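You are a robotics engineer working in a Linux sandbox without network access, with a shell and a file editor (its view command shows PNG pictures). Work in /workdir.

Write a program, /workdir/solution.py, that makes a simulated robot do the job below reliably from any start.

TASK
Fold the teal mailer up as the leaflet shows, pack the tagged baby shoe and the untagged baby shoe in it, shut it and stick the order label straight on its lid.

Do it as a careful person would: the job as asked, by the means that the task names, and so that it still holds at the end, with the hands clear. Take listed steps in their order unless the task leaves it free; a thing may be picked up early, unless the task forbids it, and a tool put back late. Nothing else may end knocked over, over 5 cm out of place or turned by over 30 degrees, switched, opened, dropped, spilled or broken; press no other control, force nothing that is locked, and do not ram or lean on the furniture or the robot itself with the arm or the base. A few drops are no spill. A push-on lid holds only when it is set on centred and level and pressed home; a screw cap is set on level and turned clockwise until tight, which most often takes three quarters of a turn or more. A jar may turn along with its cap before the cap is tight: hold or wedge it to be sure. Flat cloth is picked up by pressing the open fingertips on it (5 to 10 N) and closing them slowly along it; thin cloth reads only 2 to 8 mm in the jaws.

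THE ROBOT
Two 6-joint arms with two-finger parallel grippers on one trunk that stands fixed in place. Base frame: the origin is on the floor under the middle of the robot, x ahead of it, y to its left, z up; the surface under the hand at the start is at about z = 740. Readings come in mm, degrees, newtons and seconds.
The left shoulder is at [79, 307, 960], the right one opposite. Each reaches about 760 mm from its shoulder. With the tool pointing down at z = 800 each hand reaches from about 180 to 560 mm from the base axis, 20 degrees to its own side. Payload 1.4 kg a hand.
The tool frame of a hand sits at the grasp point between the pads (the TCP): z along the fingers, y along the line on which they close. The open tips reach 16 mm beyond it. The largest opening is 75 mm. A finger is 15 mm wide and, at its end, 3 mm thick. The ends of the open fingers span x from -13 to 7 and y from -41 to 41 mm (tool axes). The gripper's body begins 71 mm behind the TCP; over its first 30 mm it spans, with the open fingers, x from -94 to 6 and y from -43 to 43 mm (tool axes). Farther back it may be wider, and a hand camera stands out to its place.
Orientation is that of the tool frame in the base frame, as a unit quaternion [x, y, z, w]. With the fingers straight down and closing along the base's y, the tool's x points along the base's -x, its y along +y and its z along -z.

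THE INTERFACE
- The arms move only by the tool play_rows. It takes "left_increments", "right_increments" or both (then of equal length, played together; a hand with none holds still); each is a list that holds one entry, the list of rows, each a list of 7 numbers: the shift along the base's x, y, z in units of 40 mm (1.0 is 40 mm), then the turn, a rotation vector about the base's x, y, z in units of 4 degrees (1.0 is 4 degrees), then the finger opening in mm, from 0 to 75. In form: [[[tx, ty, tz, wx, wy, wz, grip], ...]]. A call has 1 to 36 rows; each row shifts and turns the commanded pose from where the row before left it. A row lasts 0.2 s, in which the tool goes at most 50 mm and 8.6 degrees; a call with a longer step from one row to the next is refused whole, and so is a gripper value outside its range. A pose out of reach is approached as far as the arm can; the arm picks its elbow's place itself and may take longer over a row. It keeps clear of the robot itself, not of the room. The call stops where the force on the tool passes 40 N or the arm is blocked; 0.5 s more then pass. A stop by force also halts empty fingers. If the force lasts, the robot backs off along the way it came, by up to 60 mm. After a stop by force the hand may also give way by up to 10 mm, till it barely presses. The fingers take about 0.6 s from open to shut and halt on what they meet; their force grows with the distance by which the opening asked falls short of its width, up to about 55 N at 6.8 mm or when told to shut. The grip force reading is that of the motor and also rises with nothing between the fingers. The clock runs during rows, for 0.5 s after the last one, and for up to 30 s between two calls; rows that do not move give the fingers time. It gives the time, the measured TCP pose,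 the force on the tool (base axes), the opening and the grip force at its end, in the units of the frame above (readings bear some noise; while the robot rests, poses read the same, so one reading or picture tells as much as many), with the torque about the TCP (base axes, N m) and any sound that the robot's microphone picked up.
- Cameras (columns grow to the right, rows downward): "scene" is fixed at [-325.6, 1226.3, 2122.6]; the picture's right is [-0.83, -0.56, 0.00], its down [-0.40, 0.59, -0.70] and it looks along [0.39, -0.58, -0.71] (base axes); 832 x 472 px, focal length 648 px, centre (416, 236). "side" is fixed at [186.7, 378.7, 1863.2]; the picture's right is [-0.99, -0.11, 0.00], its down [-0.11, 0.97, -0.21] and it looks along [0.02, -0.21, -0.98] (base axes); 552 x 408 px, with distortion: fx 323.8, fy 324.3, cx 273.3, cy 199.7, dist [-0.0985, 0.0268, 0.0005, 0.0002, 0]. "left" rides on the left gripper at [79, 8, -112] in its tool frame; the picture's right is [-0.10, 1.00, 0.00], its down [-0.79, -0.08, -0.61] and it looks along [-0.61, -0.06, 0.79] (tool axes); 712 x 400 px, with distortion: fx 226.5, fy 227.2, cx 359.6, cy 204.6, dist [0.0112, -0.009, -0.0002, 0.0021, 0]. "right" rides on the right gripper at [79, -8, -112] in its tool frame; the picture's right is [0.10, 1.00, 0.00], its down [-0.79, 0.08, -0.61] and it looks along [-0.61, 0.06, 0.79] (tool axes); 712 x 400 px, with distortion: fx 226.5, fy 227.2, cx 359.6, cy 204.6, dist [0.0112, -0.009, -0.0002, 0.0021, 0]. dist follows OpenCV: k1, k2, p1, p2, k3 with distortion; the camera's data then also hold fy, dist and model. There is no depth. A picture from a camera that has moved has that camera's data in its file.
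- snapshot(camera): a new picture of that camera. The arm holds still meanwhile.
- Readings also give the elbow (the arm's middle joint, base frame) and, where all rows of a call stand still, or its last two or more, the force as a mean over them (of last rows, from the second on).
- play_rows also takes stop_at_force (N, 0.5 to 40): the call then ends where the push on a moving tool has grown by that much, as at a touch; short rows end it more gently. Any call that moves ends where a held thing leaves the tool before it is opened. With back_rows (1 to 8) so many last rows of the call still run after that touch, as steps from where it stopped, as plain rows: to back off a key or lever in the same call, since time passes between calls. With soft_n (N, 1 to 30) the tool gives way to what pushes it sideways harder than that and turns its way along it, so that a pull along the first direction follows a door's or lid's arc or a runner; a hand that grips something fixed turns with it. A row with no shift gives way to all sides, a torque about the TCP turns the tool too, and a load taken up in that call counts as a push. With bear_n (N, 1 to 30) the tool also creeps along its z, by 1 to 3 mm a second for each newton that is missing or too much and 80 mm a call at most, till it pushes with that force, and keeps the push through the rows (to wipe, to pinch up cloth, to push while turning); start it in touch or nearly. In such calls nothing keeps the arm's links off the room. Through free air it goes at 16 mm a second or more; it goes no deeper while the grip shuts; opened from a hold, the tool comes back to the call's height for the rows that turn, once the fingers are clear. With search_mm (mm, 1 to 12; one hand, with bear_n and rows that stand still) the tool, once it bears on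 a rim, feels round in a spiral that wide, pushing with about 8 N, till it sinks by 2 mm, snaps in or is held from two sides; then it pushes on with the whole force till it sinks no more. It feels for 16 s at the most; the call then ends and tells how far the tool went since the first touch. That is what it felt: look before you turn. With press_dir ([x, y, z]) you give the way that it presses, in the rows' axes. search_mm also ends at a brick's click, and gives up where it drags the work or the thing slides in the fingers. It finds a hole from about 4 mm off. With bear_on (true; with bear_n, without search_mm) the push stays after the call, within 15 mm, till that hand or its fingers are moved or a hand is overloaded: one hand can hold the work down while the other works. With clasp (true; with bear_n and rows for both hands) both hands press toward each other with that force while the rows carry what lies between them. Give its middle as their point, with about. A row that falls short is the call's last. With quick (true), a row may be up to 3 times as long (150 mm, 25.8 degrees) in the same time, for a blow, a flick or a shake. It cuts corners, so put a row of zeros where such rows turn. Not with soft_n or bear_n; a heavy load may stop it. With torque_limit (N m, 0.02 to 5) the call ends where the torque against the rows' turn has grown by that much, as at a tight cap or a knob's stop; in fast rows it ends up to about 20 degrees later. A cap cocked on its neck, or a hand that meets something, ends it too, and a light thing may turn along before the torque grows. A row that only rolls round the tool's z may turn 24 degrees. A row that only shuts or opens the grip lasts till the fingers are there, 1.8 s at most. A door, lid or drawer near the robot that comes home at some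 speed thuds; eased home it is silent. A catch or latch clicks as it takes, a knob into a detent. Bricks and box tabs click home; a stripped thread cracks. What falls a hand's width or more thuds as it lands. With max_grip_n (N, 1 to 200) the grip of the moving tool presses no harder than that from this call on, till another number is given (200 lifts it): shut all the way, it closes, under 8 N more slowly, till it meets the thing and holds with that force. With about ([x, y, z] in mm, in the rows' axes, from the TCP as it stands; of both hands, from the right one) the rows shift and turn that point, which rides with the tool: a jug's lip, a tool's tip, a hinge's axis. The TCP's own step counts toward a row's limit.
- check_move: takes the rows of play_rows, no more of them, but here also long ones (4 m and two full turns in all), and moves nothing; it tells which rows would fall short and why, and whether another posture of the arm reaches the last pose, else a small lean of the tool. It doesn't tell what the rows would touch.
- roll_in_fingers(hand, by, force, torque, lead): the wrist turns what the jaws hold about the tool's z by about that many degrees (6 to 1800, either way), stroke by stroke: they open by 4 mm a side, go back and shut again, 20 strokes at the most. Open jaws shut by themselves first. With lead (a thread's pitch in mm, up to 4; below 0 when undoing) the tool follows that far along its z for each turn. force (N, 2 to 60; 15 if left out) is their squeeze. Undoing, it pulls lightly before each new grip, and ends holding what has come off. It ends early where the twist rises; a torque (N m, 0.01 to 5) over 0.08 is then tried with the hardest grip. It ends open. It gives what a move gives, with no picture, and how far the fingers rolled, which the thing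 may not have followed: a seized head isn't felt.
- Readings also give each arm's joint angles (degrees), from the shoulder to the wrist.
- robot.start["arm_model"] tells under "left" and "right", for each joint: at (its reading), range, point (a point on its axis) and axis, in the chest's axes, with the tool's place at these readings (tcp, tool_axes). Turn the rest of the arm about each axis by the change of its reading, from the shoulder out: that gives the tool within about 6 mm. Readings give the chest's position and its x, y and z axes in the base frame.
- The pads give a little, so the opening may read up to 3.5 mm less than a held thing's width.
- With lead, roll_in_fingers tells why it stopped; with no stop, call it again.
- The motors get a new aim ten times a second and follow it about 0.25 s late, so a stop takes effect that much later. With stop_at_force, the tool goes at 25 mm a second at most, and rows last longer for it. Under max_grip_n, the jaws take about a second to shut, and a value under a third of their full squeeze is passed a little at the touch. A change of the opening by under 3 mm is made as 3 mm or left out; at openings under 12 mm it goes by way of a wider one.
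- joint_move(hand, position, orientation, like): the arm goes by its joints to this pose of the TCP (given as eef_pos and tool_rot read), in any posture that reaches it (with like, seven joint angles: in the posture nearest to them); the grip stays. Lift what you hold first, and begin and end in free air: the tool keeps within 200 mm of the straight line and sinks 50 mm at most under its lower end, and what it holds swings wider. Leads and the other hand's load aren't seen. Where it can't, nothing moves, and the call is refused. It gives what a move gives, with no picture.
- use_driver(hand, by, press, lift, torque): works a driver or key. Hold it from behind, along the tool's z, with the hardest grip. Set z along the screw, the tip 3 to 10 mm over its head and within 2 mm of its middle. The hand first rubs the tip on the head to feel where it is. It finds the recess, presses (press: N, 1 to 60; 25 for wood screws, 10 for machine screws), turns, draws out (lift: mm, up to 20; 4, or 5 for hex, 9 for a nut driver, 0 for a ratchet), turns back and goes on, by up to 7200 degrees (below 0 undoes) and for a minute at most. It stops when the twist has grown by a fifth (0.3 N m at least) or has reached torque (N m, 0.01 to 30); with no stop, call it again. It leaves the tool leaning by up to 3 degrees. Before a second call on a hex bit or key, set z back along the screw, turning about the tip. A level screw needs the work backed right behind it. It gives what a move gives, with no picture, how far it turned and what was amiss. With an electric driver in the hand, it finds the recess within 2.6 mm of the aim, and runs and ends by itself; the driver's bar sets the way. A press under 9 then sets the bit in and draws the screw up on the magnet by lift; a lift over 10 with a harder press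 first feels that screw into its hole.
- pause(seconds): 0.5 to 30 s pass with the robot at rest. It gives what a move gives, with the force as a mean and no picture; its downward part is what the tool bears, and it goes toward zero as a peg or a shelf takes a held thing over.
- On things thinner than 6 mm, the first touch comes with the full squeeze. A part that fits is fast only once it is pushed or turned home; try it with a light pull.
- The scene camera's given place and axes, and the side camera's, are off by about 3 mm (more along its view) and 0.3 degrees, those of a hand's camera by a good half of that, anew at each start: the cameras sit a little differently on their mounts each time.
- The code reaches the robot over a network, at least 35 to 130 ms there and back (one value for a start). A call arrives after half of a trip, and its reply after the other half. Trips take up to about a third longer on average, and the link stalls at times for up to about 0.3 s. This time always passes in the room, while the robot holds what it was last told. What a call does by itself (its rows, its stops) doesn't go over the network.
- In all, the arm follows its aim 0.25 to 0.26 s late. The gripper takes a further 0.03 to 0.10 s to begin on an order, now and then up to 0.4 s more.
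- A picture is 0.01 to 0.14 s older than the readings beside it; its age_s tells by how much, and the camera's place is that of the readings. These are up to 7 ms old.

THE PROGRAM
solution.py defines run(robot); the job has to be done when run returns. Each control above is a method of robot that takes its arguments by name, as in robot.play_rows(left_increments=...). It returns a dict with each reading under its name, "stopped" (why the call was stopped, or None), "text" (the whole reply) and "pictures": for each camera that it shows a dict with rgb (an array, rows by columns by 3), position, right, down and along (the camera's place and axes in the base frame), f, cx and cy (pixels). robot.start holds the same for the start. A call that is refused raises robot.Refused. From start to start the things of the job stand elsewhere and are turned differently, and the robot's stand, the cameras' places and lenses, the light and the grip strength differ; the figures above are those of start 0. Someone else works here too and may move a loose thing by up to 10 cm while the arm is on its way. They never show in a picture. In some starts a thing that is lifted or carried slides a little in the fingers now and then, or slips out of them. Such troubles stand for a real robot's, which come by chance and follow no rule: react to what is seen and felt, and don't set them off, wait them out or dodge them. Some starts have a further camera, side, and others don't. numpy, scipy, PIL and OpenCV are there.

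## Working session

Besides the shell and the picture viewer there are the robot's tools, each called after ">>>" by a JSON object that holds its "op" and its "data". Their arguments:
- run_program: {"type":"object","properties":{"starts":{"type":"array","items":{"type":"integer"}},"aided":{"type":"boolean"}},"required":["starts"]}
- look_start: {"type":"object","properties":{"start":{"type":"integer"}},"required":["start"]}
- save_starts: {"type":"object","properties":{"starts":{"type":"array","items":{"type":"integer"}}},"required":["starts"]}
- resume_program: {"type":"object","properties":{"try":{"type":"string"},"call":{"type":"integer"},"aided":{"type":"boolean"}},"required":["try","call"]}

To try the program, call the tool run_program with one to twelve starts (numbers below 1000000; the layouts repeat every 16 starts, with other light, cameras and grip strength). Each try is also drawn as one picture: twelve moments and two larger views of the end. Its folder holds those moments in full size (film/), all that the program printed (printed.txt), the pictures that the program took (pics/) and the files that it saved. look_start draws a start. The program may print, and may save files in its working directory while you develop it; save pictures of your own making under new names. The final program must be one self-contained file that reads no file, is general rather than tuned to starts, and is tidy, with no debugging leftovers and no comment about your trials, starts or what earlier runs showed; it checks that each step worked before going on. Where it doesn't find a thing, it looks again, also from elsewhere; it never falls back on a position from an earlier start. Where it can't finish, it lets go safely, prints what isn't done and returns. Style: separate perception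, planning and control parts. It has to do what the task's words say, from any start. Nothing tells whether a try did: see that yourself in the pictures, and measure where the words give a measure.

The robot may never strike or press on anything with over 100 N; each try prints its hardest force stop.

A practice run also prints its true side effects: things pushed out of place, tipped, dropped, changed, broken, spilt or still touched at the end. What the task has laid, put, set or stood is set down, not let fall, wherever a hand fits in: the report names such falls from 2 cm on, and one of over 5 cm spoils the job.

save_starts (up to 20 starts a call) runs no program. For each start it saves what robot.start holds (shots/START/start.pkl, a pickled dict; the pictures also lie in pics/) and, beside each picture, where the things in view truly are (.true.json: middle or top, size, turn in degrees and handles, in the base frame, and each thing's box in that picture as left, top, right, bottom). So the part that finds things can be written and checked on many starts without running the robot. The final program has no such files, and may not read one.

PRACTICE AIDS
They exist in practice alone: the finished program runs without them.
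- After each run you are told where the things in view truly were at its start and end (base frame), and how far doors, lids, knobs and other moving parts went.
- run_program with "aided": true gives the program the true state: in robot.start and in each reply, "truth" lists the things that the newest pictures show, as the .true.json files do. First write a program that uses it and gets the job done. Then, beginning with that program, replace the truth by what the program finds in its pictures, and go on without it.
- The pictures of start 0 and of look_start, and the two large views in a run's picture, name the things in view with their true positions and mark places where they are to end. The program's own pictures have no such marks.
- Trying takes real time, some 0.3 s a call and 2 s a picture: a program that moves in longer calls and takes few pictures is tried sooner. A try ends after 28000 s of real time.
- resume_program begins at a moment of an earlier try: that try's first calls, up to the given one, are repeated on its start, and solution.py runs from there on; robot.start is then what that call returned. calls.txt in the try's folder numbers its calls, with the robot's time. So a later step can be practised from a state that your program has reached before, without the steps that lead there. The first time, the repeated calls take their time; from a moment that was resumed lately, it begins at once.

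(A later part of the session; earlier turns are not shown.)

```bash
cd /workdir; cat src/f_job.py
```

```text
# =============================================================================
# The job
# =============================================================================

class Job(Worker):
    """The steps. Each starts from what it sees and raises Failed unless it sees or feels that it worked."""

    TRIES = 5

    def __init__(self, robot):
        super().__init__(robot)
        self.sessions = []
        self.stances, self.locked, self.wedged = {}, set(), set()
        self.stance = self.lid_side = self.lid = self.label_grip = self.carried = None

    # ----- Getting to know the room and the arms -----

    def picture_from(self, hand, way):
        """A picture from a waypoint, or from as near to it as the hand gets."""
        with contextlib.suppress(Failed):
            self.travel(hand, way)
            self.rig.grip(hand, way.opening, rows=1)
        return self.rig.snapshot(hand)

    def look_round(self, what, find, pictures=None):
        """Looks from more and more places until the thing is found."""
        pictures = pictures or [self.rig.snapshot(camera) for camera in ("scene", *HANDS)]
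        found = find(pictures)
        for hand, way in viewpoints():
            if found is None:
                pictures.append(self.picture_from(hand, way))
                found = find(pictures)
        check(found is not None, f"{what} is not in sight")
        return found

    def find_mailer(self):
        pictures = [self.rig.develop(camera, self.rig.robot.start) for camera in ("scene", *HANDS)]
        for picture in pictures[1:]:
            calibrate_fingers(self.rig.models[picture.camera], [picture])
        self.mailer = Mailer(self.look_round("the mailer", find_blank, pictures))

    def calibrate(self, heights, count):
        """Learns the arms' errors from views of the blank; a first and a last view show whether it lay still."""
        first, second = HANDS
        self.rest(second)
        pictures = [self.rig.snapshot(second)]
        for hand in HANDS:
            self.rest(OTHER[hand])
            for way in calibration_ways(self.rig.models[hand], self.rig.develop(hand, self.rig.robot.start),
                                        self.mailer.frame, self.obstacles(), heights, count, self.rig[hand].aim):
                pictures.append(self.picture_from(hand, way))
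        pictures.append(self.rig.snapshot(first))
        views = [(picture, *view) for picture in pictures if (view := view_of_blank(picture, self.mailer.frame))]
        check(views, "the blank's outline is not to be seen")
        seen = views[-1][0].pose @ invert(views[-1][1])
        self.mailer = Mailer(planar(*seen[:2, 3], heading(seen)))
        check(all(sum(view[0].camera == hand for view in views) >= 3 for hand in HANDS), "too few views of the blank")
        models = copy.deepcopy(self.rig.models)
        frame, misfit = calibrate_arms(models, self.sessions + [(self.mailer.frame, views)])
        check(misfit < 4.0, "the views of the blank do not agree")
        self.sessions.append((frame, views))
        self.mailer = Mailer(frame)
        for hand, model in self.rig.models.items():
            own = [view[0] for view in views if view[0].camera == hand]
            model.adopt(models[hand].params)
            calibrate_fingers(model, own)
            self.rig.gains[hand] = np.median([picture.gain for picture in own], axis=0)

    def survey_room(self):
        pictures = [self.picture_from(hand, way) for hand in HANDS[::-1] for way in (outward_way(hand), rest_way(hand))]
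        pictures.append(self.rig.snapshot("scene"))
        earlier = [view[0] for view in self.sessions[-1][1]]
        for picture in earlier:
            picture.register(self.rig.models)
        outline, leaflet_foot = find_table(pictures + earlier)
        label = self.look_round("the label", lambda seen: find_feeder(seen, outline), pictures)
        self.room = Room(outline, leaflet_foot, label)
        self.find_loose_shoes(2, pictures)

    def find_loose_shoes(self, count, pictures=None):
        def find(seen):
            shoes = [shoe for shoe in find_shoes(seen, self.room.outline, 2) if not self.is_packed(shoe)]
            return shoes[:count] if len(shoes) >= count else None

        self.room.shoes = self.look_round("a shoe", find, pictures)

    def is_packed(self, shoe):
        inside = (np.abs(apply(invert(self.mailer.frame), shoe[:3, 3])[:2]) < (SIDE_X, WALL_Y)).all()
        return inside and self.mailer.folds["left inner"] > 60

    # ----- Bringing the mailer where the hands can work on it -----

    def choose_flat_stance(self):
        def effort(side):
            distance, angle = gap(self.mailer.frame, stances[side].frame)
            return stances[side].least + distance / 40 + angle / 8

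        stances = {side: Stance(first_folds(side) + [BackWall(side)], self.mailer, FACING_AWAY + 90 * SIDE[side],
                                self.room, self.rig.models) for side in HANDS}
        self.lid_side = min(HANDS, key=effort)
        self.stances["blank"] = stances[self.lid_side]

    def choose_box_stances(self):
        self.stances |= plan_stances(EARS + OUTER_WALLS + INNER_WALLS + [Packing(self.room.shoes)], self.mailer,
                                     FACING_AWAY, self.room, self.rig.models)

    def choose_closing_stance(self):
        options = []
        for cost, grip in plan_label_grips(self.room.label, self.room, self.rig.models):
            for lid in Lid(grip.helper), Lid(grip.hand):
                if not options or cost < min(option[0] for option in options) - 10:
                    stance = Stance([lid, grip], self.mailer, FACING_AWAY, self.room, self.rig.models)
                    options.append((cost + stance.least, grip, lid, stance))
        _, self.label_grip, self.lid, self.stances["lid"] = min(options, key=lambda option: option[0])

    def take_stance(self, name):
        """Moves the mailer, and any shoe in its way, until it lies about as well as planned for a move."""
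        stance = self.stances[name]
        tolerance = 40.0 if stance is self.stance else 10.0
        for moves in range(8):
            near = np.dot(gap(self.mailer.frame, stance.frame), (1, 2)) < 4 + 3 * moves
            if near or stance.cost(self.mailer.frame) < stance.least + (6 + 5 * moves if moves else tolerance):
                self.stance = stance
                return self.clear_shoes(stance.room_needed())
            route = plan_route(self.mailer, stance.frame, self.room)
            self.clear_shoes(np.vstack([stance.room_needed(), room_on_route(self.mailer, route)]))
            (self.carry if self.mailer.folds["front"] > 55 else self.slide)(route)
        raise Failed("the mailer will not go where the hands can work on it")

    def clear_shoes(self, needed):
        for index, shoe in enumerate(self.room.shoes):
            if Blocks([shoe_box(shoe)]).clearance(needed) < 12:
                spots = plan_parking(shoe, self.room.shoe_boxes(without=shoe), needed, self.room, self.rig.models)
                grip = self.pick_shoe(index, spots)
                self.put_shoe(grip, spots[grip.hand])
                self.room.shoes.insert(index, spots[grip.hand])

    def slide(self, route):
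        stroke = plan_stroke(route, self.room, self.rig.models)
        for hand in HANDS:
            self.travel(hand, stroke.way(hand, 0).lifted(70))
        if self.look(*HANDS) > 25:
            return
        self.rig.move([(100, {hand: [stroke.way(hand, 0).lifted(20)] for hand in HANDS}),
                       (50, {hand: stroke.landing(hand) for hand in HANDS}),
                       (90, {hand: stroke.sliding(hand) for hand in HANDS})])
        self.mailer = self.mailer.moved_to(stroke.goal)
        self.look(*HANDS)

    def carry(self, route):
        """Draws the mailer along by its front wall."""
        hand, astride, frames = plan_carry(self.mailer, route, self.room, self.rig.models)
        self.rest(OTHER[hand])
        self.approach(hand, astride.lifted(60), doubtful={"front": (50, 92)})
        self.work(hand, (80, astride))
        self.pinch(hand, "the front wall")
        self.go(hand, (100, *[astride.opened(0).on(frame) for frame in frames]))
        self.mailer = self.mailer.moved_to(frames[-1])
        self.rig.settle(hand, within=3, tries=1)
        self.rig.grip(hand, astride.opening)
        self.work(hand, (120, astride.lifted(70)))
        self.look(hand)

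    def pinch(self, hand, what):
        check(0.6 < self.rig.grip(hand, 0, max_grip_n=200) < 5, f"{what} is not between the fingers")

    # ----- Folding -----

    def raise_edge(self, flap):
        """Prises a flap up until its edge stays clear of the table; gives the flap's slope."""
        hand, holder = flap.hand, flap.holder
        self.approach(hand, flap.hover, holder, flap.doubtful)
        for attempt in range(4):
            if flap.slope(self.mailer) < (flap.ENOUGH if attempt else 20):
                overhangs = self.room.support(apply(self.mailer.frame, flap.edge)) < 3
                self.work(holder.hand, (60, holder.braced(2.5 * flap.inward)))
                landing = flap.landing(overhangs, attempt)
                self.work(hand, (120, landing[0].lifted(20)), (40, *[landing[0].lifted(4)] * 2), (30, *landing),
                          (20, *flap.catching(overhangs, attempt)))
                radius = np.clip(flap.radius(self.in_mailer(hand)), flap.length - 6, flap.length + 6)
                self.work(hand, (40, *flap.lifting(radius)), (100, *flap.leaving(radius)))
                self.work(holder.hand, (60, holder.braced(0 * Z)))
                self.expect(flap.prised)
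                if self.look(hand, doubtful=flap.doubtful) > 14:
                    self.presses.clear()
                    self.approach(hand, flap.hover, holder, flap.doubtful)
        check(flap.slope(self.mailer) >= flap.ENOUGH, "the edge slips off the finger")
        return flap.slope(self.mailer)

    def fold_flap(self, number):
        flap = first_folds(self.lid_side)[number]
        self.take_stance("blank")
        start = min(self.raise_edge(flap), 80)
        behind = flap.behind(start)[0]
        self.work(flap.hand, (120, behind.lifted(40)), (70, behind), (45, *flap.sweeping(start)),
                  (100, *flap.returning()))
        self.expect({flap.name: flap.rest})
        self.look(flap.hand, doubtful={flap.name: (-3, 105)})
        check(self.mailer.folds[flap.name] > flap.rest - 14, "it has sprung back")

    def fold_back_wall(self):
        move = BackWall(self.lid_side)
        self.take_stance("blank")

        def astride():
            return move.way(self.mailer.folds["back"], self.mailer.folds["lid"], 0, 32)

        self.approach(move.hand, astride().lifted(70), move.holder, {"back": (0, 80), "lid": (-80, 0)})
        self.rig.settle(move.hand)
        self.work(move.hand, (80, astride()))
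        self.pinch(move.hand, "the wing")
        self.work(move.hand, (60, *move.folding(self.mailer.folds["back"])), (80, *move.returning()))
        self.rig.grip(move.hand, 40)
        self.work(move.hand, (100, move.returning()[-1].opened(40).lifted(70)))
        self.expect(move.RESULT)
        self.look(move.hand, doubtful={"back": (0, 90), "lid": (-90, 0)})
        check(self.mailer.folds["back"] > 46, "it has sprung back")

    def fold_ear(self, ear):
        hand = ear.hand
        self.take_stance(ear.name)

        def astride():
            return ear.astride(self.mailer.folds[ear.wall], self.mailer.folds[ear.name])

        self.approach(hand, astride()[0].lifted(60), ear.holder)
        opened, shut = astride()
        self.work(hand, (80, opened), (40, shut))
        self.pinch(hand, "the ear")
        self.work(hand, (100, *ear.twisting(self.mailer.folds[ear.name]), *ear.returning()))
        self.rig.grip(hand, 36, rows=2)
        self.work(hand, (120, ear.returning()[-1].opened(36).lifted(60)))
        self.expect({ear.name: 81})
        self.look(hand, doubtful={ear.name: (-15, 95)})
        check(self.mailer.folds[ear.name] > 62, "it has sprung back")

    def raise_outer_wall(self, wall):
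        hand = wall.hand
        self.take_stance(wall.name)
        self.raise_edge(wall)
        shape = side_shape(self.mailer, hand)
        self.work(hand, (100, *wall.reaching(*shape)), (50, *wall.gathering(*shape)))
        self.pinch(hand, "the inner wall")
        raising = wall.raising(shape[0])
        self.work(hand, (65, *raising))
        self.rig.grip(hand, 30, rows=2)
        self.work(hand, (120, raising[-1].opened(30).lifted(35), wall.viewpoint))
        self.expect(wall.result)
        self.look(hand, doubtful={wall.name: (0, 80)})
        check(self.mailer.folds[wall.name] > 38, "it has sprung back")

    def hold_walls_upright(self, move):
        hand = move.hand
        self.approach(hand, move.pinch(90, 54, wall=72), doubtful={"front": (55, 92)})
        self.work(hand, (100, move.pinch(opening=54, wall=self.mailer.folds["front"])), (40, move.pinch(opening=8)))
        self.pinch(hand, "the front wall")
        self.work(hand, (40, move.pinch(), move.pinch(force=7)))
        self.expect({"front": 90} | {f"{side} front ear": 87 for side in HANDS})
        self.approach(move.helper, move.on_ear(30).lifted(70), doubtful={"back": (44, 90)})
        lean = 93 - self.mailer.folds["back"]
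        self.work(move.helper, (120, move.on_ear(lean).lifted(15)))
        self.rig.settle(move.helper)
        self.work(move.helper, (30, *move.drawing(max(lean, 18))))
        self.work(move.helper, (40, *move.bearing(self.in_mailer(move.helper))))
        self.expect({"back": 91} | {f"{side} back ear": 87 for side in HANDS})
        self.work(hand, (120, move.pinch(), *[move.pinch(opening=20)] * 2, move.pinch(110, 20)))

    def roll_side_in(self, wall):
        """Rolls the inner wall down and draws its tabs into their slots with the jaws."""
        hand = wall.hand
        self.approach(hand, wall.hover, wall.holder, {f"{hand} outer": (15, 92)})
        shape = side_shape(self.mailer, hand)
        self.expect(wall.sprung)
        if shape[0] > 80:
            self.work(hand, (100, wall.astride(95, 40)), (60, wall.astride(14, 40)))
        else:
            self.work(hand, (120, *wall.reaching(*shape)), (50, *wall.raising(*shape)), (40, *wall.rolling()))
        for squeeze, force in ((7, 18), (4, 26)):
            if self.rig.clicks < 2:
                self.work(hand, (30, *[wall.clamp()] * 4), max_grip_n=200)
                self.rig.grip(hand, 0, rows=2, max_grip_n=squeeze)
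                self.work(hand, (30, wall.clamp(6), wall.clamp(force)))
        self.work(hand, (100, wall.astride(13, 6), *[wall.astride(13, 18)] * 2, wall.astride(85, 18)), max_grip_n=200)

    def press_side_home(self, wall):
        """A side that stands wedged above its slots is pressed in from the top."""
        hand = wall.hand
        self.approach(hand, wall.hover, doubtful={f"{hand} outer": (12, 92), f"{hand} inner": (0, 100)})
        check(self.mailer.folds[f"{hand} outer"] > 80, "the side has sprung open")
        self.expect(wall.result)
        for press in wall.on_top():
            if self.rig.clicks < 2:
                self.travel(hand, press.hover.on(self.mailer.frame))
                self.rig.settle(hand)
                self.work(hand, (80, press.landing[0].lifted(8)), (30, *press.landing, *press.landing[-1:] * 2),
                          (80, press.landing[0], press.hover))

    def lock_side(self, wall):
        """Two clicks tell that the side holds; without them, it has to stay in place through two attempts."""
        hand = wall.hand
        if hand in self.locked:
            return
        self.take_stance(wall.name)
        if wall.uprights:
            self.hold_walls_upright(wall.uprights)
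        self.rig.clicks = 0
        try:
            self.roll_side_in(wall)
            if self.rig.clicks < 2:
                self.press_side_home(wall)
        finally:
            if self.rig.clicks >= 2:
                self.locked.add(hand)
                self.expect(wall.result)
        if hand not in self.locked | self.wedged:
            self.wedged.add(hand)
            raise Failed("the tabs did not click into their slots")

    # ----- Packing -----

    def pick_shoe(self, index, spots):
        """Takes a shoe up; gives the grip."""
        for _ in range(4):
            shoe = self.room.shoes[index]
            obstacles = Blocks(STAND + self.room.fixtures() + self.room.shoe_boxes(without=shoe) + self.mailer.boxes())
            grip = plan_shoe_grip(shoe, spots, obstacles, self.rig.models)
            self.rest(OTHER[grip.hand])
            self.travel(grip.hand, grip.take(shoe).lifted(80))
            others = [other for other in self.room.shoes if other is not shoe]
            seen = find_shoe_near(self.rig.snapshot(grip.hand), shoe, others)
            if seen is None or self.is_packed(seen):
                self.find_loose_shoes(len(self.room.shoes))
                continue
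            self.room.shoes[index] = seen
            if np.dot(gap(seen, shoe), (1, 1)) > 25:
                continue
            self.go(grip.hand, (100, grip.take(seen).lifted(45)), (70, grip.take(seen)))
            self.rig.grip(grip.hand, 0, rows=6, max_grip_n=18)
            self.go(grip.hand, (80, grip.take(seen).opened(0).lifted(35)))
            if self.holds_shoe(grip.hand):
                self.carried = (grip, self.room.shoes.pop(index))
                self.loads[grip.hand] = grip.load()
                return grip
            self.rig.grip(grip.hand, grip.OPENING, max_grip_n=200)
        raise Failed("the shoe will not be picked up")

    def holds_shoe(self, hand):
        return 15 < self.rig[hand].width < 60

    def put_shoe(self, grip, spot, height=35.0):
        hand, put = grip.hand, grip.put(spot)
        self.travel(hand, put.lifted(height))
        self.rig.settle(hand)
        if self.holds_shoe(hand):
            self.go(hand, (70, put.lifted(10)), (40, put))
        self.carried = None
        del self.loads[hand]
        if not self.holds_shoe(hand):
            self.rig.grip(hand, grip.OPENING, max_grip_n=200)
            self.find_loose_shoes(len(self.room.shoes) + 1)
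            raise Failed("the shoe has slipped out")
        opening = self.rig[hand].width + 8
        self.rig.grip(hand, opening, max_grip_n=200)
        self.go(hand, (90, put.opened(opening).lifted(height + 25)))

    def let_go(self):
        """A shoe that is still in a hand is put back first."""
        if self.carried:
            grip, origin = self.carried
            with contextlib.suppress(Failed):
                self.put_shoe(grip, origin)
                self.room.shoes.append(origin)
        super().let_go()

    def pack_shoe(self, y):
        self.take_stance("shoes")
        index = int(np.argmin([gap(shoe, self.mailer.frame)[0] for shoe in self.room.shoes]))
        grip = self.pick_shoe(index, box_spots(self.mailer.frame, y))
        self.travel(grip.hand, grip.put(box_spots(self.mailer.frame, y)[grip.hand]).lifted(80))
        self.look(grip.hand)
        self.put_shoe(grip, box_spots(self.mailer.frame, y)[grip.hand], 80)
        if not shoe_lies_at(self.rig.snapshot(grip.hand), self.mailer.frame @ shift(y=y)):
            self.find_loose_shoes(len(self.room.shoes) + 1)
            raise Failed("the shoe is not in the box")

    # ----- Shutting and labelling -----

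    def raise_lid(self):
        lid = self.lid
        hand, helper = lid.hand, lid.helper
        self.approach(helper, lid.pinch(85, 30), doubtful={"lid": (-80, 60)})
        self.rig.settle(helper, within=2)
        self.work(helper, (60, lid.pinch(opening=30)))
        self.pinch(helper, "the front wall")
        self.work(helper, (40, lid.pinch(force=4)))
        ajar = max(lid.UPRIGHT, lid.ajar(self.mailer))
        self.travel(hand, lid.push(ajar, share=0, off=14, aside=100).on(self.mailer.frame))
        self.work(hand, (100, lid.push(ajar, share=0, off=14)), (70, *lid.raising(ajar)))
        self.work(helper, (100, *lid.unpinching()))
        self.expect({"lid": 90 - lid.UPRIGHT})
        check(self.look(helper, doubtful={"lid": (-40, 30)}) < 25, "the mailer has slid away")

    def shut_lid(self):
        lid = self.lid
        hand, helper = lid.hand, lid.helper
        self.take_stance("lid")
        self.raise_lid()
        ajar = min(lid.UPRIGHT + 5, lid.ajar(self.mailer))
        self.work(helper, (120, lid.guide(ajar, 88, off=25)))
        self.rig.move([(40, {who: [way.on(self.mailer.frame) for way in ways]
                             for who, ways in lid.tucking(ajar).items()})])
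        self.work(hand, (30, *lid.closing()))
        self.expect(lid.RESULT)
        height = apply(self.in_mailer(hand), TIP)[2]
        self.work(hand, (30, lid.push(0, share=0), lid.push(0, share=0, off=15)), (100, lid.push(0, share=0, off=60)))
        self.look(*HANDS, doubtful={"lid": (-20, 93)})
        check(height < BOX_HEIGHT + 7 and self.mailer.folds["lid"] > 74, "the lid does not go down")

    def hover_at_label(self):
        grip = self.label_grip
        for _ in range(3):
            expected = self.room.label
            self.travel(grip.hand, grip.hover().on(expected))
            self.rig.settle(grip.hand, within=1)
            seen = find_label(self.rig.snapshot(grip.hand), expected)
            if seen is None:
                self.rest(grip.hand)
                near = expected[:2, 3] + rectangle(-150, 150, -150, 150)
                self.room.label = self.look_round("the label", lambda pictures: find_feeder(pictures, near))
            else:
                self.room.label = seen
                if np.dot(gap(seen, expected), (1, 1)) < 14:
                    return
        raise Failed("the label is not where it seemed to be")

    def pick_label(self):
        grip, hand = self.label_grip, self.label_grip.hand
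        if hand in self.loads:
            self.travel(hand, grip.peeling()[-1].on(self.room.label))
        else:
            self.rest(grip.helper)
            self.hover_at_label()
            self.go(hand, (50, grip.reaching()), frame=self.room.label)
            self.rig.settle(hand, within=1)
            self.go(hand, (20, *grip.scooping()), frame=self.room.label, max_grip_n=200)
            self.rig.grip(hand, 0)
            self.loads[hand] = grip.load()
            self.go(hand, (50, *grip.peeling()), frame=self.room.label)
        if find_label(self.rig.snapshot(hand), self.room.label) is not None:
            del self.loads[hand]
            raise Failed("the label has stayed on the feeder")

    def label_slip(self):
        """How the label lies in the fingers, against how it should; the helper's camera looks at it."""
        grip = self.label_grip
        for viewpoint in grip.viewpoints():
            self.approach(grip.helper, viewpoint)
            expected = self.rig[grip.hand].tool @ grip.label_in_tool()
            seen = find_label(self.rig.snapshot(grip.helper), expected)
            if seen is not None:
                slip = invert(expected) @ seen
                return shift(*slip[:2, 3]) @ turn(Z, heading(slip))
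        check(self.rig[grip.hand].width > 0, "the label is not between the fingers")
        return np.eye(4)

    def stick_label(self):
        grip = self.label_grip
        hand, steady, press = grip.hand, grip.steadying(), grip.pinning()
        if hand not in self.loads:
            return
        hover = grip.laying()[0].lifted(30)
        self.travel(hand, hover.on(self.mailer.frame @ LABEL_PLACE))
        self.rig.settle(hand, within=1)
        spot = LABEL_PLACE @ invert(self.label_slip())
        self.work(grip.helper, (100, steady.hover))
        self.bear_down(steady)
        self.look(*HANDS)
        frame = self.mailer.frame @ spot
        self.go(hand, (40, hover.lifted(-20)), frame=frame)
        self.rig.settle(hand, within=1)
        del self.loads[hand]
        self.go(hand, (30, *grip.laying()), frame=frame)
        self.work(grip.helper, (50, steady.landing[0], steady.landing[0].lifted(8), press.landing[0].lifted(8),
                                *press.landing))
        self.go(hand, (40, *grip.unsticking()), (20, grip.withdrawing()[0]), (50, grip.withdrawing()[1]), frame=frame)

    def smooth_label(self):
        """Dabs the label down all over, which also presses the lid home, and looks at both."""
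        grip, hand = self.label_grip, self.label_grip.helper
        above = grip.press(0, 15, 0).hover
        self.travel(hand, above.on(self.mailer.frame))
        self.rest(grip.hand)
        self.approach(hand, above, doubtful={"lid": (60, 93)})
        for spot in ((0, 33), (-18, 5), (18, 5), (0, -10), (-17, -32), (17, -32)):
            dab = grip.press(*spot, 8)
            self.work(hand, (80, dab.landing[0].lifted(10 + 120 * cosd(min(90, self.mailer.folds["lid"])))),
                      (40, *dab.landing, dab.landing[0].lifted(10)))
        self.work(hand, (100, dab.hover.lifted(30)))
        self.expect(Lid.RESULT)
        self.look(hand, doubtful={"lid": (60, 93)})
        check(self.mailer.folds["lid"] > 85, "the lid has come up again")
        check(find_label(self.rig.snapshot(hand), self.mailer.frame @ LABEL_PLACE) is not None,
              "the label is not on the lid")

    def withdraw(self):
        for hand in HANDS:
            self.rest(hand)

    STEPS = (
        ("find the mailer", find_mailer),
        ("calibrate the arms", calibrate, (150, 205), 5),
        ("survey the table", survey_room),
        ("choose a place for the blank", choose_flat_stance),
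        ("lay the blank ready", take_stance, "blank"),
        ("calibrate the arms again", calibrate, (70, 130), 6),
        ("fold the front wall", fold_flap, 0),
        ("fold the first lid wing", fold_flap, 1),
        ("fold the second lid wing", fold_flap, 2),
        ("fold the tuck flap", fold_flap, 3),
        ("fold the back wall", fold_back_wall),
        ("choose places for the box", choose_box_stances),
        ("turn the mailer", take_stance, EARS[0].name),
        ("fold the right front ear", fold_ear, EARS[0]),
        ("fold the right back ear", fold_ear, EARS[1]),
        ("fold the left front ear", fold_ear, EARS[2]),
        ("fold the left back ear", fold_ear, EARS[3]),
        ("raise the right outer wall", raise_outer_wall, OUTER_WALLS[0]),
        ("raise the left outer wall", raise_outer_wall, OUTER_WALLS[1]),
        ("lock the right side", lock_side, INNER_WALLS[0]),
        ("lock the left side", lock_side, INNER_WALLS[1]),
        ("pack the first shoe", pack_shoe, Packing.ROWS[0]),
        ("pack the second shoe", pack_shoe, Packing.ROWS[1]),
        ("choose a place for shutting", choose_closing_stance),
        ("set the box ready", take_stance, "lid"),
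        ("shut the lid", shut_lid),
        ("take the label", pick_label),
        ("stick the label on", stick_label),
        ("press the label and the lid down", smooth_label),
        ("withdraw the hands", withdraw))

    def persist(self, name, step, *arguments):
        """Tries a step several times, letting go in between; tells whether it was done."""
        for _ in range(self.TRIES):
            try:
                step(self, *arguments)
                return True
            except (Failed, self.rig.robot.Refused, ValueError, cv2.error) as trouble:
                print(f"Trouble trying to {name}: {trouble}.")
                self.let_go()
        return False


def run(robot):
    job = Job(robot)
    for number, step in enumerate(Job.STEPS):
        if not job.persist(*step):
            print("Not done:", "; ".join(name for name, *_ in Job.STEPS[number:]) + ".")
            return
    print("The mailer is folded, packed, shut and labelled.")
```

```bash
cd /workdir; cat src/e_control.py; cat runs/090_start50/calls.txt | sed -n 255,342p | awk '{printf "%s:%s:%s ", $1,$2,substr($4,1,4)}'; ls runs/090_start50/pics | grep png | wc -l; cat runs/090_start50/pics/350_left.json
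```

```text
# =============================================================================
# Control
# =============================================================================

def check(condition, trouble):
    if not condition:
        raise Failed(trouble)


def pushing_torque(model, way):
    """Joint torques for a push, lessened where the command would run into the robot's body."""
    q, lead = model.joints(way.tool), pushing_lead(model.hand, way)
    needed = min(3.0, body_gap(model.hand, q, way.opening) - 2)
    shares = (share for share in (1, 0.8, 0.6, 0.45) if body_gap(model.hand, q + share * lead, way.opening) > needed)
    return next(shares, 0.3) * lead * STIFFNESS


class Arm:
    """What is known of one arm: its model, its readings and what it was last told."""

    FRICTION = np.array([0.3, 0.4, 0.35, 0.38, 0.44, 0.38])
    FRICTION_PER_LOAD = np.array([0.04, 0.055, 0.06, 0.15, 0.25, 0.15])

    def __init__(self, hand, start):
        self.hand = hand
        self.reading = start
        tool = pose(np.array(start["arm_model"][hand]["tool_axes"]).T, start[hand + "_eef_pos"])
        self.model = ArmModel(hand, invert(tool) @ Picture(hand, start["pictures"][hand], {}).pose)
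        self.opening = min(75.0, self.width)
        self.rebase()
        self.unsure = False

    def read_pose(self):
        return pose(Rotation.from_quat(self.reading[self.hand + "_tool_rot"]).as_matrix(),
                    self.reading[self.hand + "_eef_pos"])

    def posture(self):
        q = inverse(self.hand, self.read_pose())
        return q, gravity_torque(self.hand, q), q - inverse(self.hand, self.command)

    @property
    def tool(self):
        """Where the fingers truly are."""
        return self.model.tool(self.posture())

    @property
    def goal(self):
        """Where the fingers were last sent."""
        return self.model.tool_at(self.aim)

    @property
    def width(self):
        return self.reading[self.hand + "_width"]

    @property
    def force(self):
        return np.array(self.reading[self.hand + "_force"])

    def command_for(self, q, opening, torque):
        """Commanded pose that sends the joints to q with this torque, their friction made up for."""
        self.slack = np.clip(self.slack + (q - self.aim) / 0.2, -1, 1)
        self.trim = self.trim * np.exp(-np.abs(q - self.aim) / 8)
        self.aim, self.opening, self.torque = q, opening, torque
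        friction = self.FRICTION + self.FRICTION_PER_LOAD * np.abs(torque - gravity_torque(self.hand, q))
        wanted = q + friction * self.slack + self.trim + torque / STIFFNESS
        return forward(self.hand, np.clip(wanted, JOINT_RANGE[:, 0] + 0.5, JOINT_RANGE[:, 1] - 0.5))

    def row_to(self, command):
        step = (command[:3, 3] - self.command[:3, 3]) / 40
        twist = spin_vector(command[:3, :3] @ self.command[:3, :3].T) / 4
        self.command = command
        return [float(v) for v in (*step, *twist, np.clip(self.opening, 0, 75))]

    def rebase(self):
        """After a stop the robot's command is about where the arm stands."""
        self.command, self.unsure = self.read_pose(), True
        self.aim = self.posture()[0]
        self.trim, self.slack, self.torque = np.zeros((3, 6))

    def fall_short(self, q, opening, torque):
        """After a row out of reach the robot's command stays at the last step that it could take, with its push."""
        self.rebase()
        if torque.any():
            self.command = self.command_for(q, opening, torque)


class Rig:
    """Both arms: moves through true poses, and pictures with true camera poses."""

    def __init__(self, robot):
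        self.robot = robot
        self.arms = {hand: Arm(hand, robot.start) for hand in HANDS}
        self.models = {hand: arm.model for hand, arm in self.arms.items()}
        self.gains = {}
        self.clicks = 0

    def __getitem__(self, hand):
        return self.arms[hand]

    def take(self, reply):
        for arm in self.arms.values():
            arm.reading = reply
        self.clicks += str(reply.get("heard", "")).count("click")
        return reply

    def develop(self, camera, reply):
        picture = Picture(camera, reply["pictures"][camera],
                          {hand: (arm.posture(), arm.width) for hand, arm in self.arms.items()})
        picture.register(self.models)
        gain = self.gains[camera] if camera in self.gains else white_balance(picture)
        if gain is not None:
            picture.gain = gain
        return picture

    def snapshot(self, camera):
        return self.develop(camera, self.robot.snapshot(camera=camera))

    def rows_for(self, tracks):
        """Each hand's rows for its track, and for each row the number of the step that it belongs to."""
        rows, steps = {hand: [] for hand in tracks}, []
        for index, step in enumerate(zip(*tracks.values())):
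            legs = {hand: (self[hand].command, self[hand].command_for(*aim)) for hand, aim in zip(tracks, step)}
            count = int(np.ceil((np.array([gap(*leg) for leg in legs.values()]) / (49.0, 8.5)).max() + 1e-9))
            for hand, leg in legs.items():
                rows[hand] += [self[hand].row_to(blend(*leg, (i + 1) / count)) for i in range(count)]
            steps += [index] * count
        return rows, steps

    def play(self, tracks, **options):
        """Plays lists of (joint angles, opening, torque), one per hand.

        A card that slides out from between the jaws, or a row that falls a little short, is no reason
        to give up: the rest is played. Any stop relaxes both arms, so the idle one is told its push again."""
        idle = {hand: [(arm.aim, arm.opening, arm.torque)] for hand, arm in self.arms.items()
                if hand not in tracks and arm.torque.any()}
        rows, steps = self.rows_for(tracks)
        first, missed = 0, 0.0
        while first < len(steps):
            batch = {hand + "_increments": [rows[hand][first:first + 36]] for hand in rows}
            reply = self.take(self.robot.play_rows(**batch, **options))
            if reply["stopped"]:
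                for arm in self.arms.values():
                    arm.rebase()
                slid = re.search(r"row (\d+).*held thing", reply["stopped"])
                check(slid, f"a move was stopped ({reply['stopped']})")
                self.play(idle)
                done = steps[min(first + int(slid[1]), len(steps) - 1)]
                return self.play({hand: track[done:] for hand, track in tracks.items()}, **options)
            short = re.search(r"out of reach.*?row (\d+)(?:.*?short by ([\d.]+) mm and ([\d.]+))?", reply["text"])
            first += int(short[1]) if short else 36
            if short:
                missed += 1 + float(short[2] or 99) + 1.5 * float(short[3] or 0)
                for hand, track in tracks.items():
                    self[hand].unsure = True
                    if missed > 12:
                        self[hand].fall_short(*track[steps[max(0, first - 2)]])
                check(missed <= 12, "a pose was out of reach")

    def move(self, legs, **options):
        """Plays legs, each a speed (mm/s) and a list of waypoints for each hand; the hands keep in step."""
        tracks = {hand: [] for hand in legs[0][1]}
        last = {hand: (self[hand].goal, self[hand].opening, self[hand].torque) for hand in tracks}
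        for speed, paths in legs:
            for ways in zip(*paths.values()):
                ends = {hand: (way.tool, way.opening, pushing_torque(self.models[hand], way))
                        for hand, way in zip(paths, ways)}
                gaps = np.array([(*gap(last[hand][0], ends[hand][0]),
                                  np.abs((ends[hand][2] - last[hand][2]) / STIFFNESS).max())
                                 for hand in paths]).max(axis=0)
                count = int(max(1, np.ceil(gaps / (0.2 * speed, min(6.0, 0.08 * speed), 1.5)).max()))
                for hand, t in itertools.product(paths, np.arange(1, count + 1) / count):
                    tool = blend(last[hand][0], ends[hand][0], t)
                    q = self.models[hand].reach(tool)
                    if np.dot(gap(tool, self.models[hand].tool_at(q)), (1, 1)) > 25:
                        raise Failed(f"the {hand} hand cannot reach where it is needed")
                    tracks[hand].append((q, *(a + t * (b - a) for a, b in zip(last[hand][1:], ends[hand][1:]))))
                last = ends
        self.play(tracks, **options)

    def grip(self, hand, opening, rows=3, **options):
        self.play({hand: [(self[hand].aim, opening, self[hand].torque)] * rows}, **options)
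        return self[hand].width

    def settle(self, *hands, within=1.5, tries=3):
        """Trims the commands of free hands until they rest where they were sent."""
        for _ in range(tries):
            off = [self[hand] for hand in hands if gap(self[hand].tool, self[hand].goal)[0] > within]
            if not off:
                break
            for arm in off:
                error = arm.aim - arm.posture()[0]
                behind = error * arm.slack > 0
                arm.trim = np.clip(arm.trim + np.where(behind, 0.9, 0.3) * error, -2.0, 2.0)
                arm.slack = np.where(np.abs(error) > 0.12, np.sign(error), arm.slack)
            self.play({arm.hand: [(arm.aim, arm.opening, arm.torque)] for arm in off})

    def find_command(self, hand):
        """A free hand arrives from either side; the mean of where it stops tells what the robot's command is."""
        arm, reached = self[hand], []
        aim, arm.trim = arm.aim, np.zeros(6)
        for sign in (1, -1):
            self.play({hand: [(aim + sign * off, arm.opening, np.zeros(6)) for off in (3, 3, 2, 1, 0, 0)]})
            reached.append(arm.posture()[0])
        found, meant = forward(hand, np.mean(reached, axis=0)), forward(hand, aim)
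        arm.command = pose(found[:3, :3] @ meant[:3, :3].T @ arm.command[:3, :3],
                           arm.command[:3, 3] + found[:3, 3] - meant[:3, 3])


NO_LOAD = np.zeros((0, 4))


class Worker:
    """The robot together with what it knows of the mailer and the room."""

    def __init__(self, robot):
        self.rig = Rig(robot)
        self.mailer, self.room = None, Room()
        self.presses, self.loads = {}, {}

    def obstacles(self):
        return Blocks([TABLE] + STAND + self.room.fixtures() + self.room.shoe_boxes()
                      + (self.mailer.boxes() if self.mailer else []))

    def here(self, hand):
        return Way(self.rig[hand].goal, self.rig[hand].opening)

    def in_mailer(self, hand):
        """Where a hand truly is, in the mailer's frame."""
        return invert(self.mailer.frame) @ self.rig[hand].tool

    def go(self, hand, *legs, frame=np.eye(4), **options):
        """Follows legs, each a speed and the waypoints, which lie in the given frame."""
        self.rig.move([(speed, {hand: [way.on(frame) for way in ways]}) for speed, *ways in legs], **options)

    def work(self, hand, *legs, **options):
        self.go(hand, *legs, frame=self.mailer.frame, **options)

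    def travel(self, hand, way, make_way=True):
        """Goes to a waypoint through free air; the other hand makes way if it is idle."""
        arm, other = self.rig[hand], self.rig[OTHER[hand]]
        if arm.torque.any():
            self.go(hand, (100, self.here(hand)), (60, self.here(hand).lifted(12)))
        if arm.unsure:
            arm.unsure = False
            self.rest(hand, make_way)
            self.rig.find_command(hand)
        self.presses.pop(hand, None)
        other_arm = np.vstack([padded(spheres_at(other.hand, self.here(other.hand))),
                               carried(other.goal, self.loads.get(other.hand, NO_LOAD))])
        steps, gap_to_other = plan_travel(arm.model, self.here(hand), way, self.obstacles(), other_arm,
                                          self.loads.get(hand, NO_LOAD))
        check(np.dot(gap(arm.model.tool_at(steps[-1][0]), way.tool), (1, 0.6)) < 25,
              f"the {hand} hand cannot reach where it is needed")
        busy = other.torque.any() or other.hand in self.loads
        if gap_to_other < 20 and make_way and not busy and not self.is_resting(other.hand):
            self.rest(other.hand, make_way=False)
            return self.travel(hand, way, make_way=False)
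        check(gap_to_other > -15 or self.is_resting(hand, way), "the arms are in each other's way")
        self.rig.play({hand: [(q, opening, np.zeros(6)) for q, opening in steps]})

    def is_resting(self, hand, way=None):
        return gap((way or self.here(hand)).tool, rest_way(hand).tool)[0] < 30

    def rest(self, hand, make_way=True):
        if not self.is_resting(hand):
            self.travel(hand, rest_way(hand).opened(0 if hand in self.loads else 75), make_way)

    def look(self, *hands, doubtful=None):
        """Brings the mailer's model up to date from the hands' cameras; gives how far the mailer had moved."""
        tracker = MailerTracker([self.rig.snapshot(hand) for hand in hands])
        before, doubtful = self.mailer, doubtful or {}
        found = tracker.fit(before, doubtful)
        if not tracker.explains(*found):
            found = max(found, tracker.fit(tracker.find_again(before), doubtful), key=lambda fit: tracker.score(fit[0]))
        if not tracker.explains(*found):
            raise Failed("the mailer does not look as it should")
        self.mailer = found[0]
        return np.dot(gap(before.frame, self.mailer.frame), (1, 2))

    def expect(self, folds):
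        self.mailer = self.mailer.with_folds(folds)

    def approach(self, hand, way, holder=None, doubtful=None):
        """Brings a hand to a waypoint at the mailer and the holder down on it, and looks whether it has moved."""
        self.travel(hand, way.on(self.mailer.frame))
        lands = holder is not None and not np.array_equal(self.presses.get(holder.hand), holder.spot)
        if lands:
            self.travel(holder.hand, holder.hover.on(self.mailer.frame))
        if self.look(hand, *[OTHER[hand]] * lands, doubtful=doubtful) > 25:
            raise Failed("the mailer was not where it had been")
        if lands:
            self.bear_down(holder)
            self.look(hand)

    def bear_down(self, press):
        self.work(press.hand, (100, press.landing[0].lifted(15)), (40, *press.landing))
        self.presses[press.hand] = press.spot

    def let_go(self):
        """Both hands relax, open a little unless they carry something, and rise clear."""
        for hand in sorted(HANDS, key=lambda hand: self.rig[hand].torque.any()):
            arm = self.rig[hand]
            try:
                if hand not in self.loads:
                    self.rig.play({hand: [(arm.posture()[0], min(75.0, arm.width + 14), np.zeros(6))] * 3},
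                                  max_grip_n=200)
                self.rest(hand)
            except Failed as trouble:
                print(f"The {hand} hand could not withdraw: {trouble}.")
        self.presses.clear()
255:522.2:play 256:523.3:play 257:531.3:play 258:533.6:play 259:535.0:play 260:536.2:play 261:536.2:snap 262:538.6:play 263:541.6:play 264:547.4:play 265:547.5:snap 266:547.6:snap 267:551.3:play 268:551.4:snap 269:552.7:play 270:556.3:play 271:561.3:play 272:562.3:play 273:562.3:snap 274:567.2:play 275:568.4:play 276:573.2:play 277:574.3:play 278:576.1:play 279:576.2:snap 280:578.5:play 281:584.3:play 282:587.0:play 283:587.0:snap 284:587.1:snap 285:591.5:play 286:591.6:snap 287:592.9:play 288:596.5:play 289:601.5:play 290:602.4:play 291:602.5:snap 292:607.4:play 293:608.6:play 294:613.4:play 295:614.6:play 296:616.3:play 297:616.4:snap 298:618.9:play 299:625.5:play 300:625.6:snap 301:628.2:play 302:629.5:play 303:630.7:play 304:636.2:play 305:636.2:snap 306:638.2:play 307:639.0:play 308:639.7:play 309:640.5:play 310:643.3:play 311:644.4:play 312:646.8:play 313:651.7:play 314:651.8:snap 315:660.1:play 316:661.5:play 317:663.0:play 318:664.0:play 319:665.7:play 320:668.2:play 321:669.4:play 322:674.8:play 323:677.5:play 324:677.6:snap 325:677.6:snap 326:681.1:play 327:681.2:snap 328:689.5:play 329:690.9:play 330:692.4:play 331:693.4:play 332:694.6:play 333:696.9:play 334:698.7:play 335:702.6:play 336:706.4:play 337:706.4:snap 338:708.4:play 339:712.8:play 340:714.5:play 341:722.2:play 342:722.3:snap 112
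{"position": [396.3, 247.7, 960.3], "right": [0.999, 0.0009, -0.046], "down": [0.039, -0.5433, 0.8386], "along": [-0.0243, -0.8395, -0.5427], "f": 226.5, "cx": 359.6, "cy": 204.6, "fy": 227.2, "dist": [0.0112, -0.009, -0.0002, 0.0021, 0], "model": "radial", "age_s": 0.017}
```

```bash
cd /workdir; cat > tmp/raw.py <<'E'
import sys,glob,cv2,numpy as np,os
def raw(items,cols=3,scale=0.8):
    ims=[]
    for run,ns in items:
        for n in ns:
            for f in sorted(glob.glob(f'/workdir/runs/{run}/pics/{n:03d}_*.png')):
                im=cv2.imread(f)
                if 'scene' not in f and 'side' not in f: im=im[::-1,::-1].copy()
                im=cv2.resize(im,(712,400))
                cv2.putText(im,f"{run} {os.path.basename(f)}",(5,18),0,.6,(0,0,255),2);ims.append(im)
    while len(ims)%cols: ims.append(np.zeros_like(ims[0]))
    S=np.vstack([np.hstack(ims[i:i+cols]) for i in range(0,len(ims),cols)])
    cv2.imwrite('/workdir/tmp/o.png',cv2.resize(S,None,fx=scale,fy=scale,interpolation=cv2.INTER_AREA))
if __name__=='__main__':
    raw([(x.split(':')[0],list(map(int,x.split(':')[1].split(',')))) for x in sys.argv[1:]])
E
python3 tmp/raw.py 090_start50:303,308,309,311,316,323,327,328,330,335,342,345,350,360,371,372,374,384
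```

```text
(no output)
```

View /workdir/tmp/o.png

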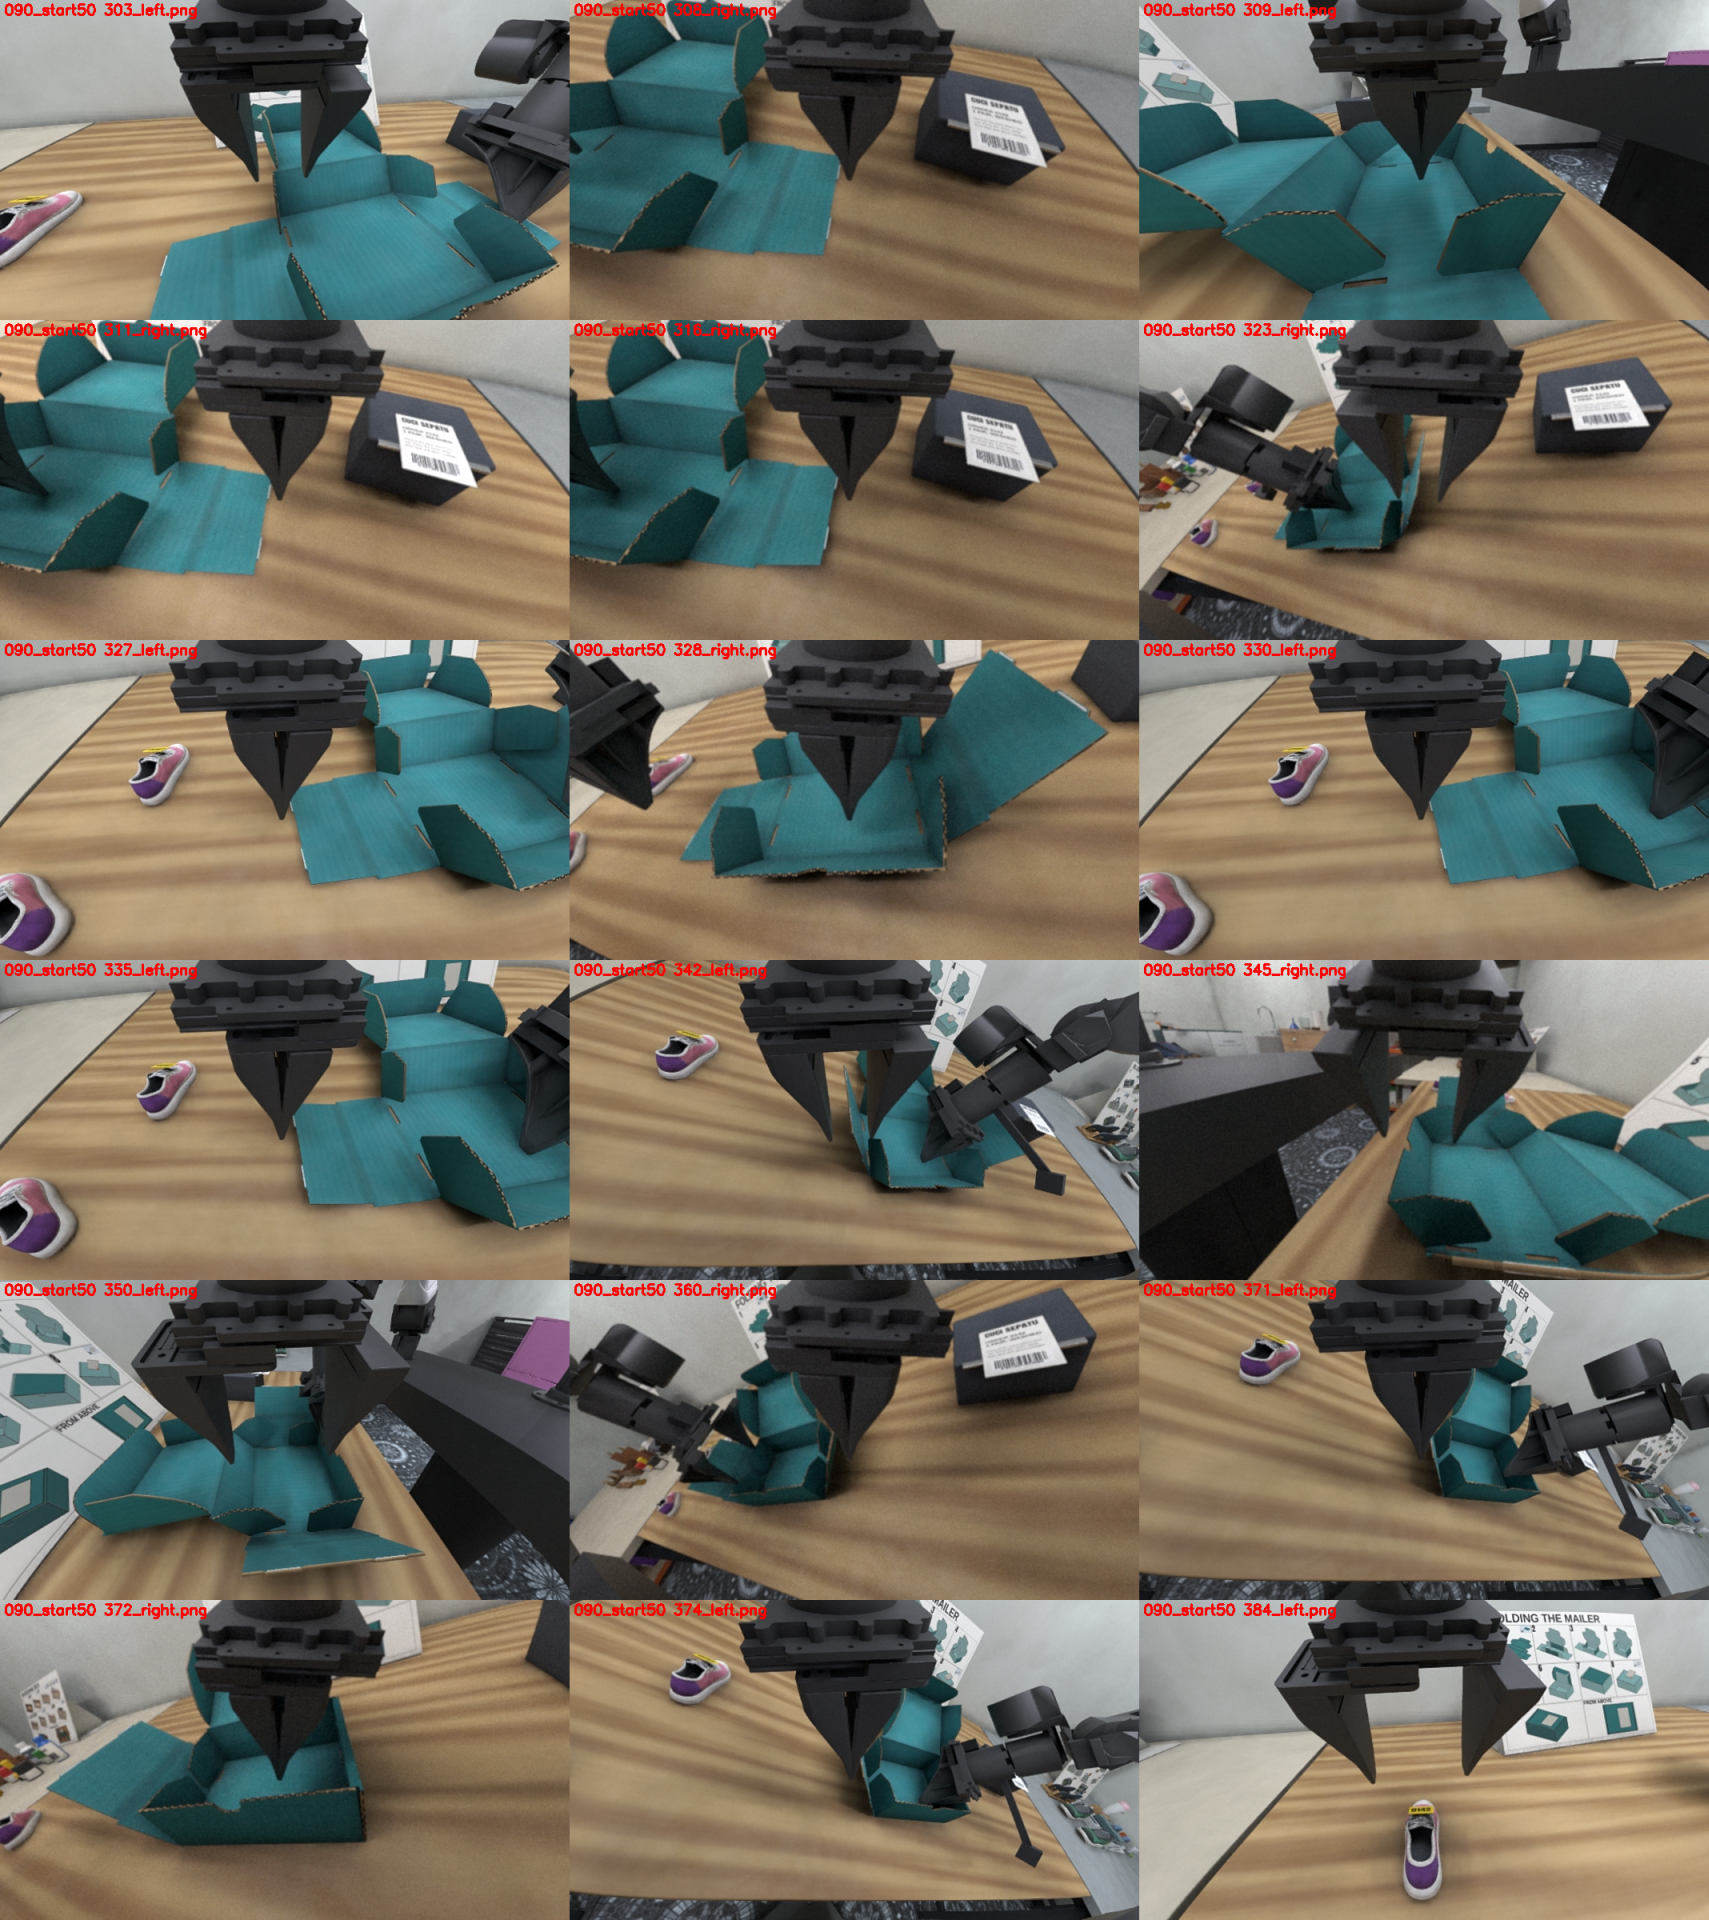

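```bash
cd /workdir; python3 tmp/raw.py 090_start50:390,408,425,442,460 090_start59:0; ls runs/090_start59/pics | grep png | tail -45 | tr '\n' ' '; ls runs/090_start50/film
```

```text
267_right.png 269_left.png 277_left.png 279_left.png 287_left.png 291_right.png 292_left.png 294_right.png 299_right.png 306_right.png 310_left.png 311_right.png 313_left.png 319_left.png 325_left.png 328_right.png 334_left.png 343_right.png 354_left.png 355_right.png 357_left.png 368_left.png 373_left.png 381_left.png 383_left.png 388_left.png 394_left.png 397_left.png 402_left.png 410_left.png 412_left.png 419_left.png 421_right.png 430_right.png 436_left.png 437_right.png 440_right.png 446_right.png 452_left.png 453_left.png 456_left.png 457_right.png 470_left.png 478_left.png 479_left.png 00_0s.png
01_35s.png
02_64s.png
03_100s.png
04_146s.png
05_215s.png
06_276s.png
07_390s.png
08_542s.png
09_713s.png
10_799s.png
11_899s.png
```

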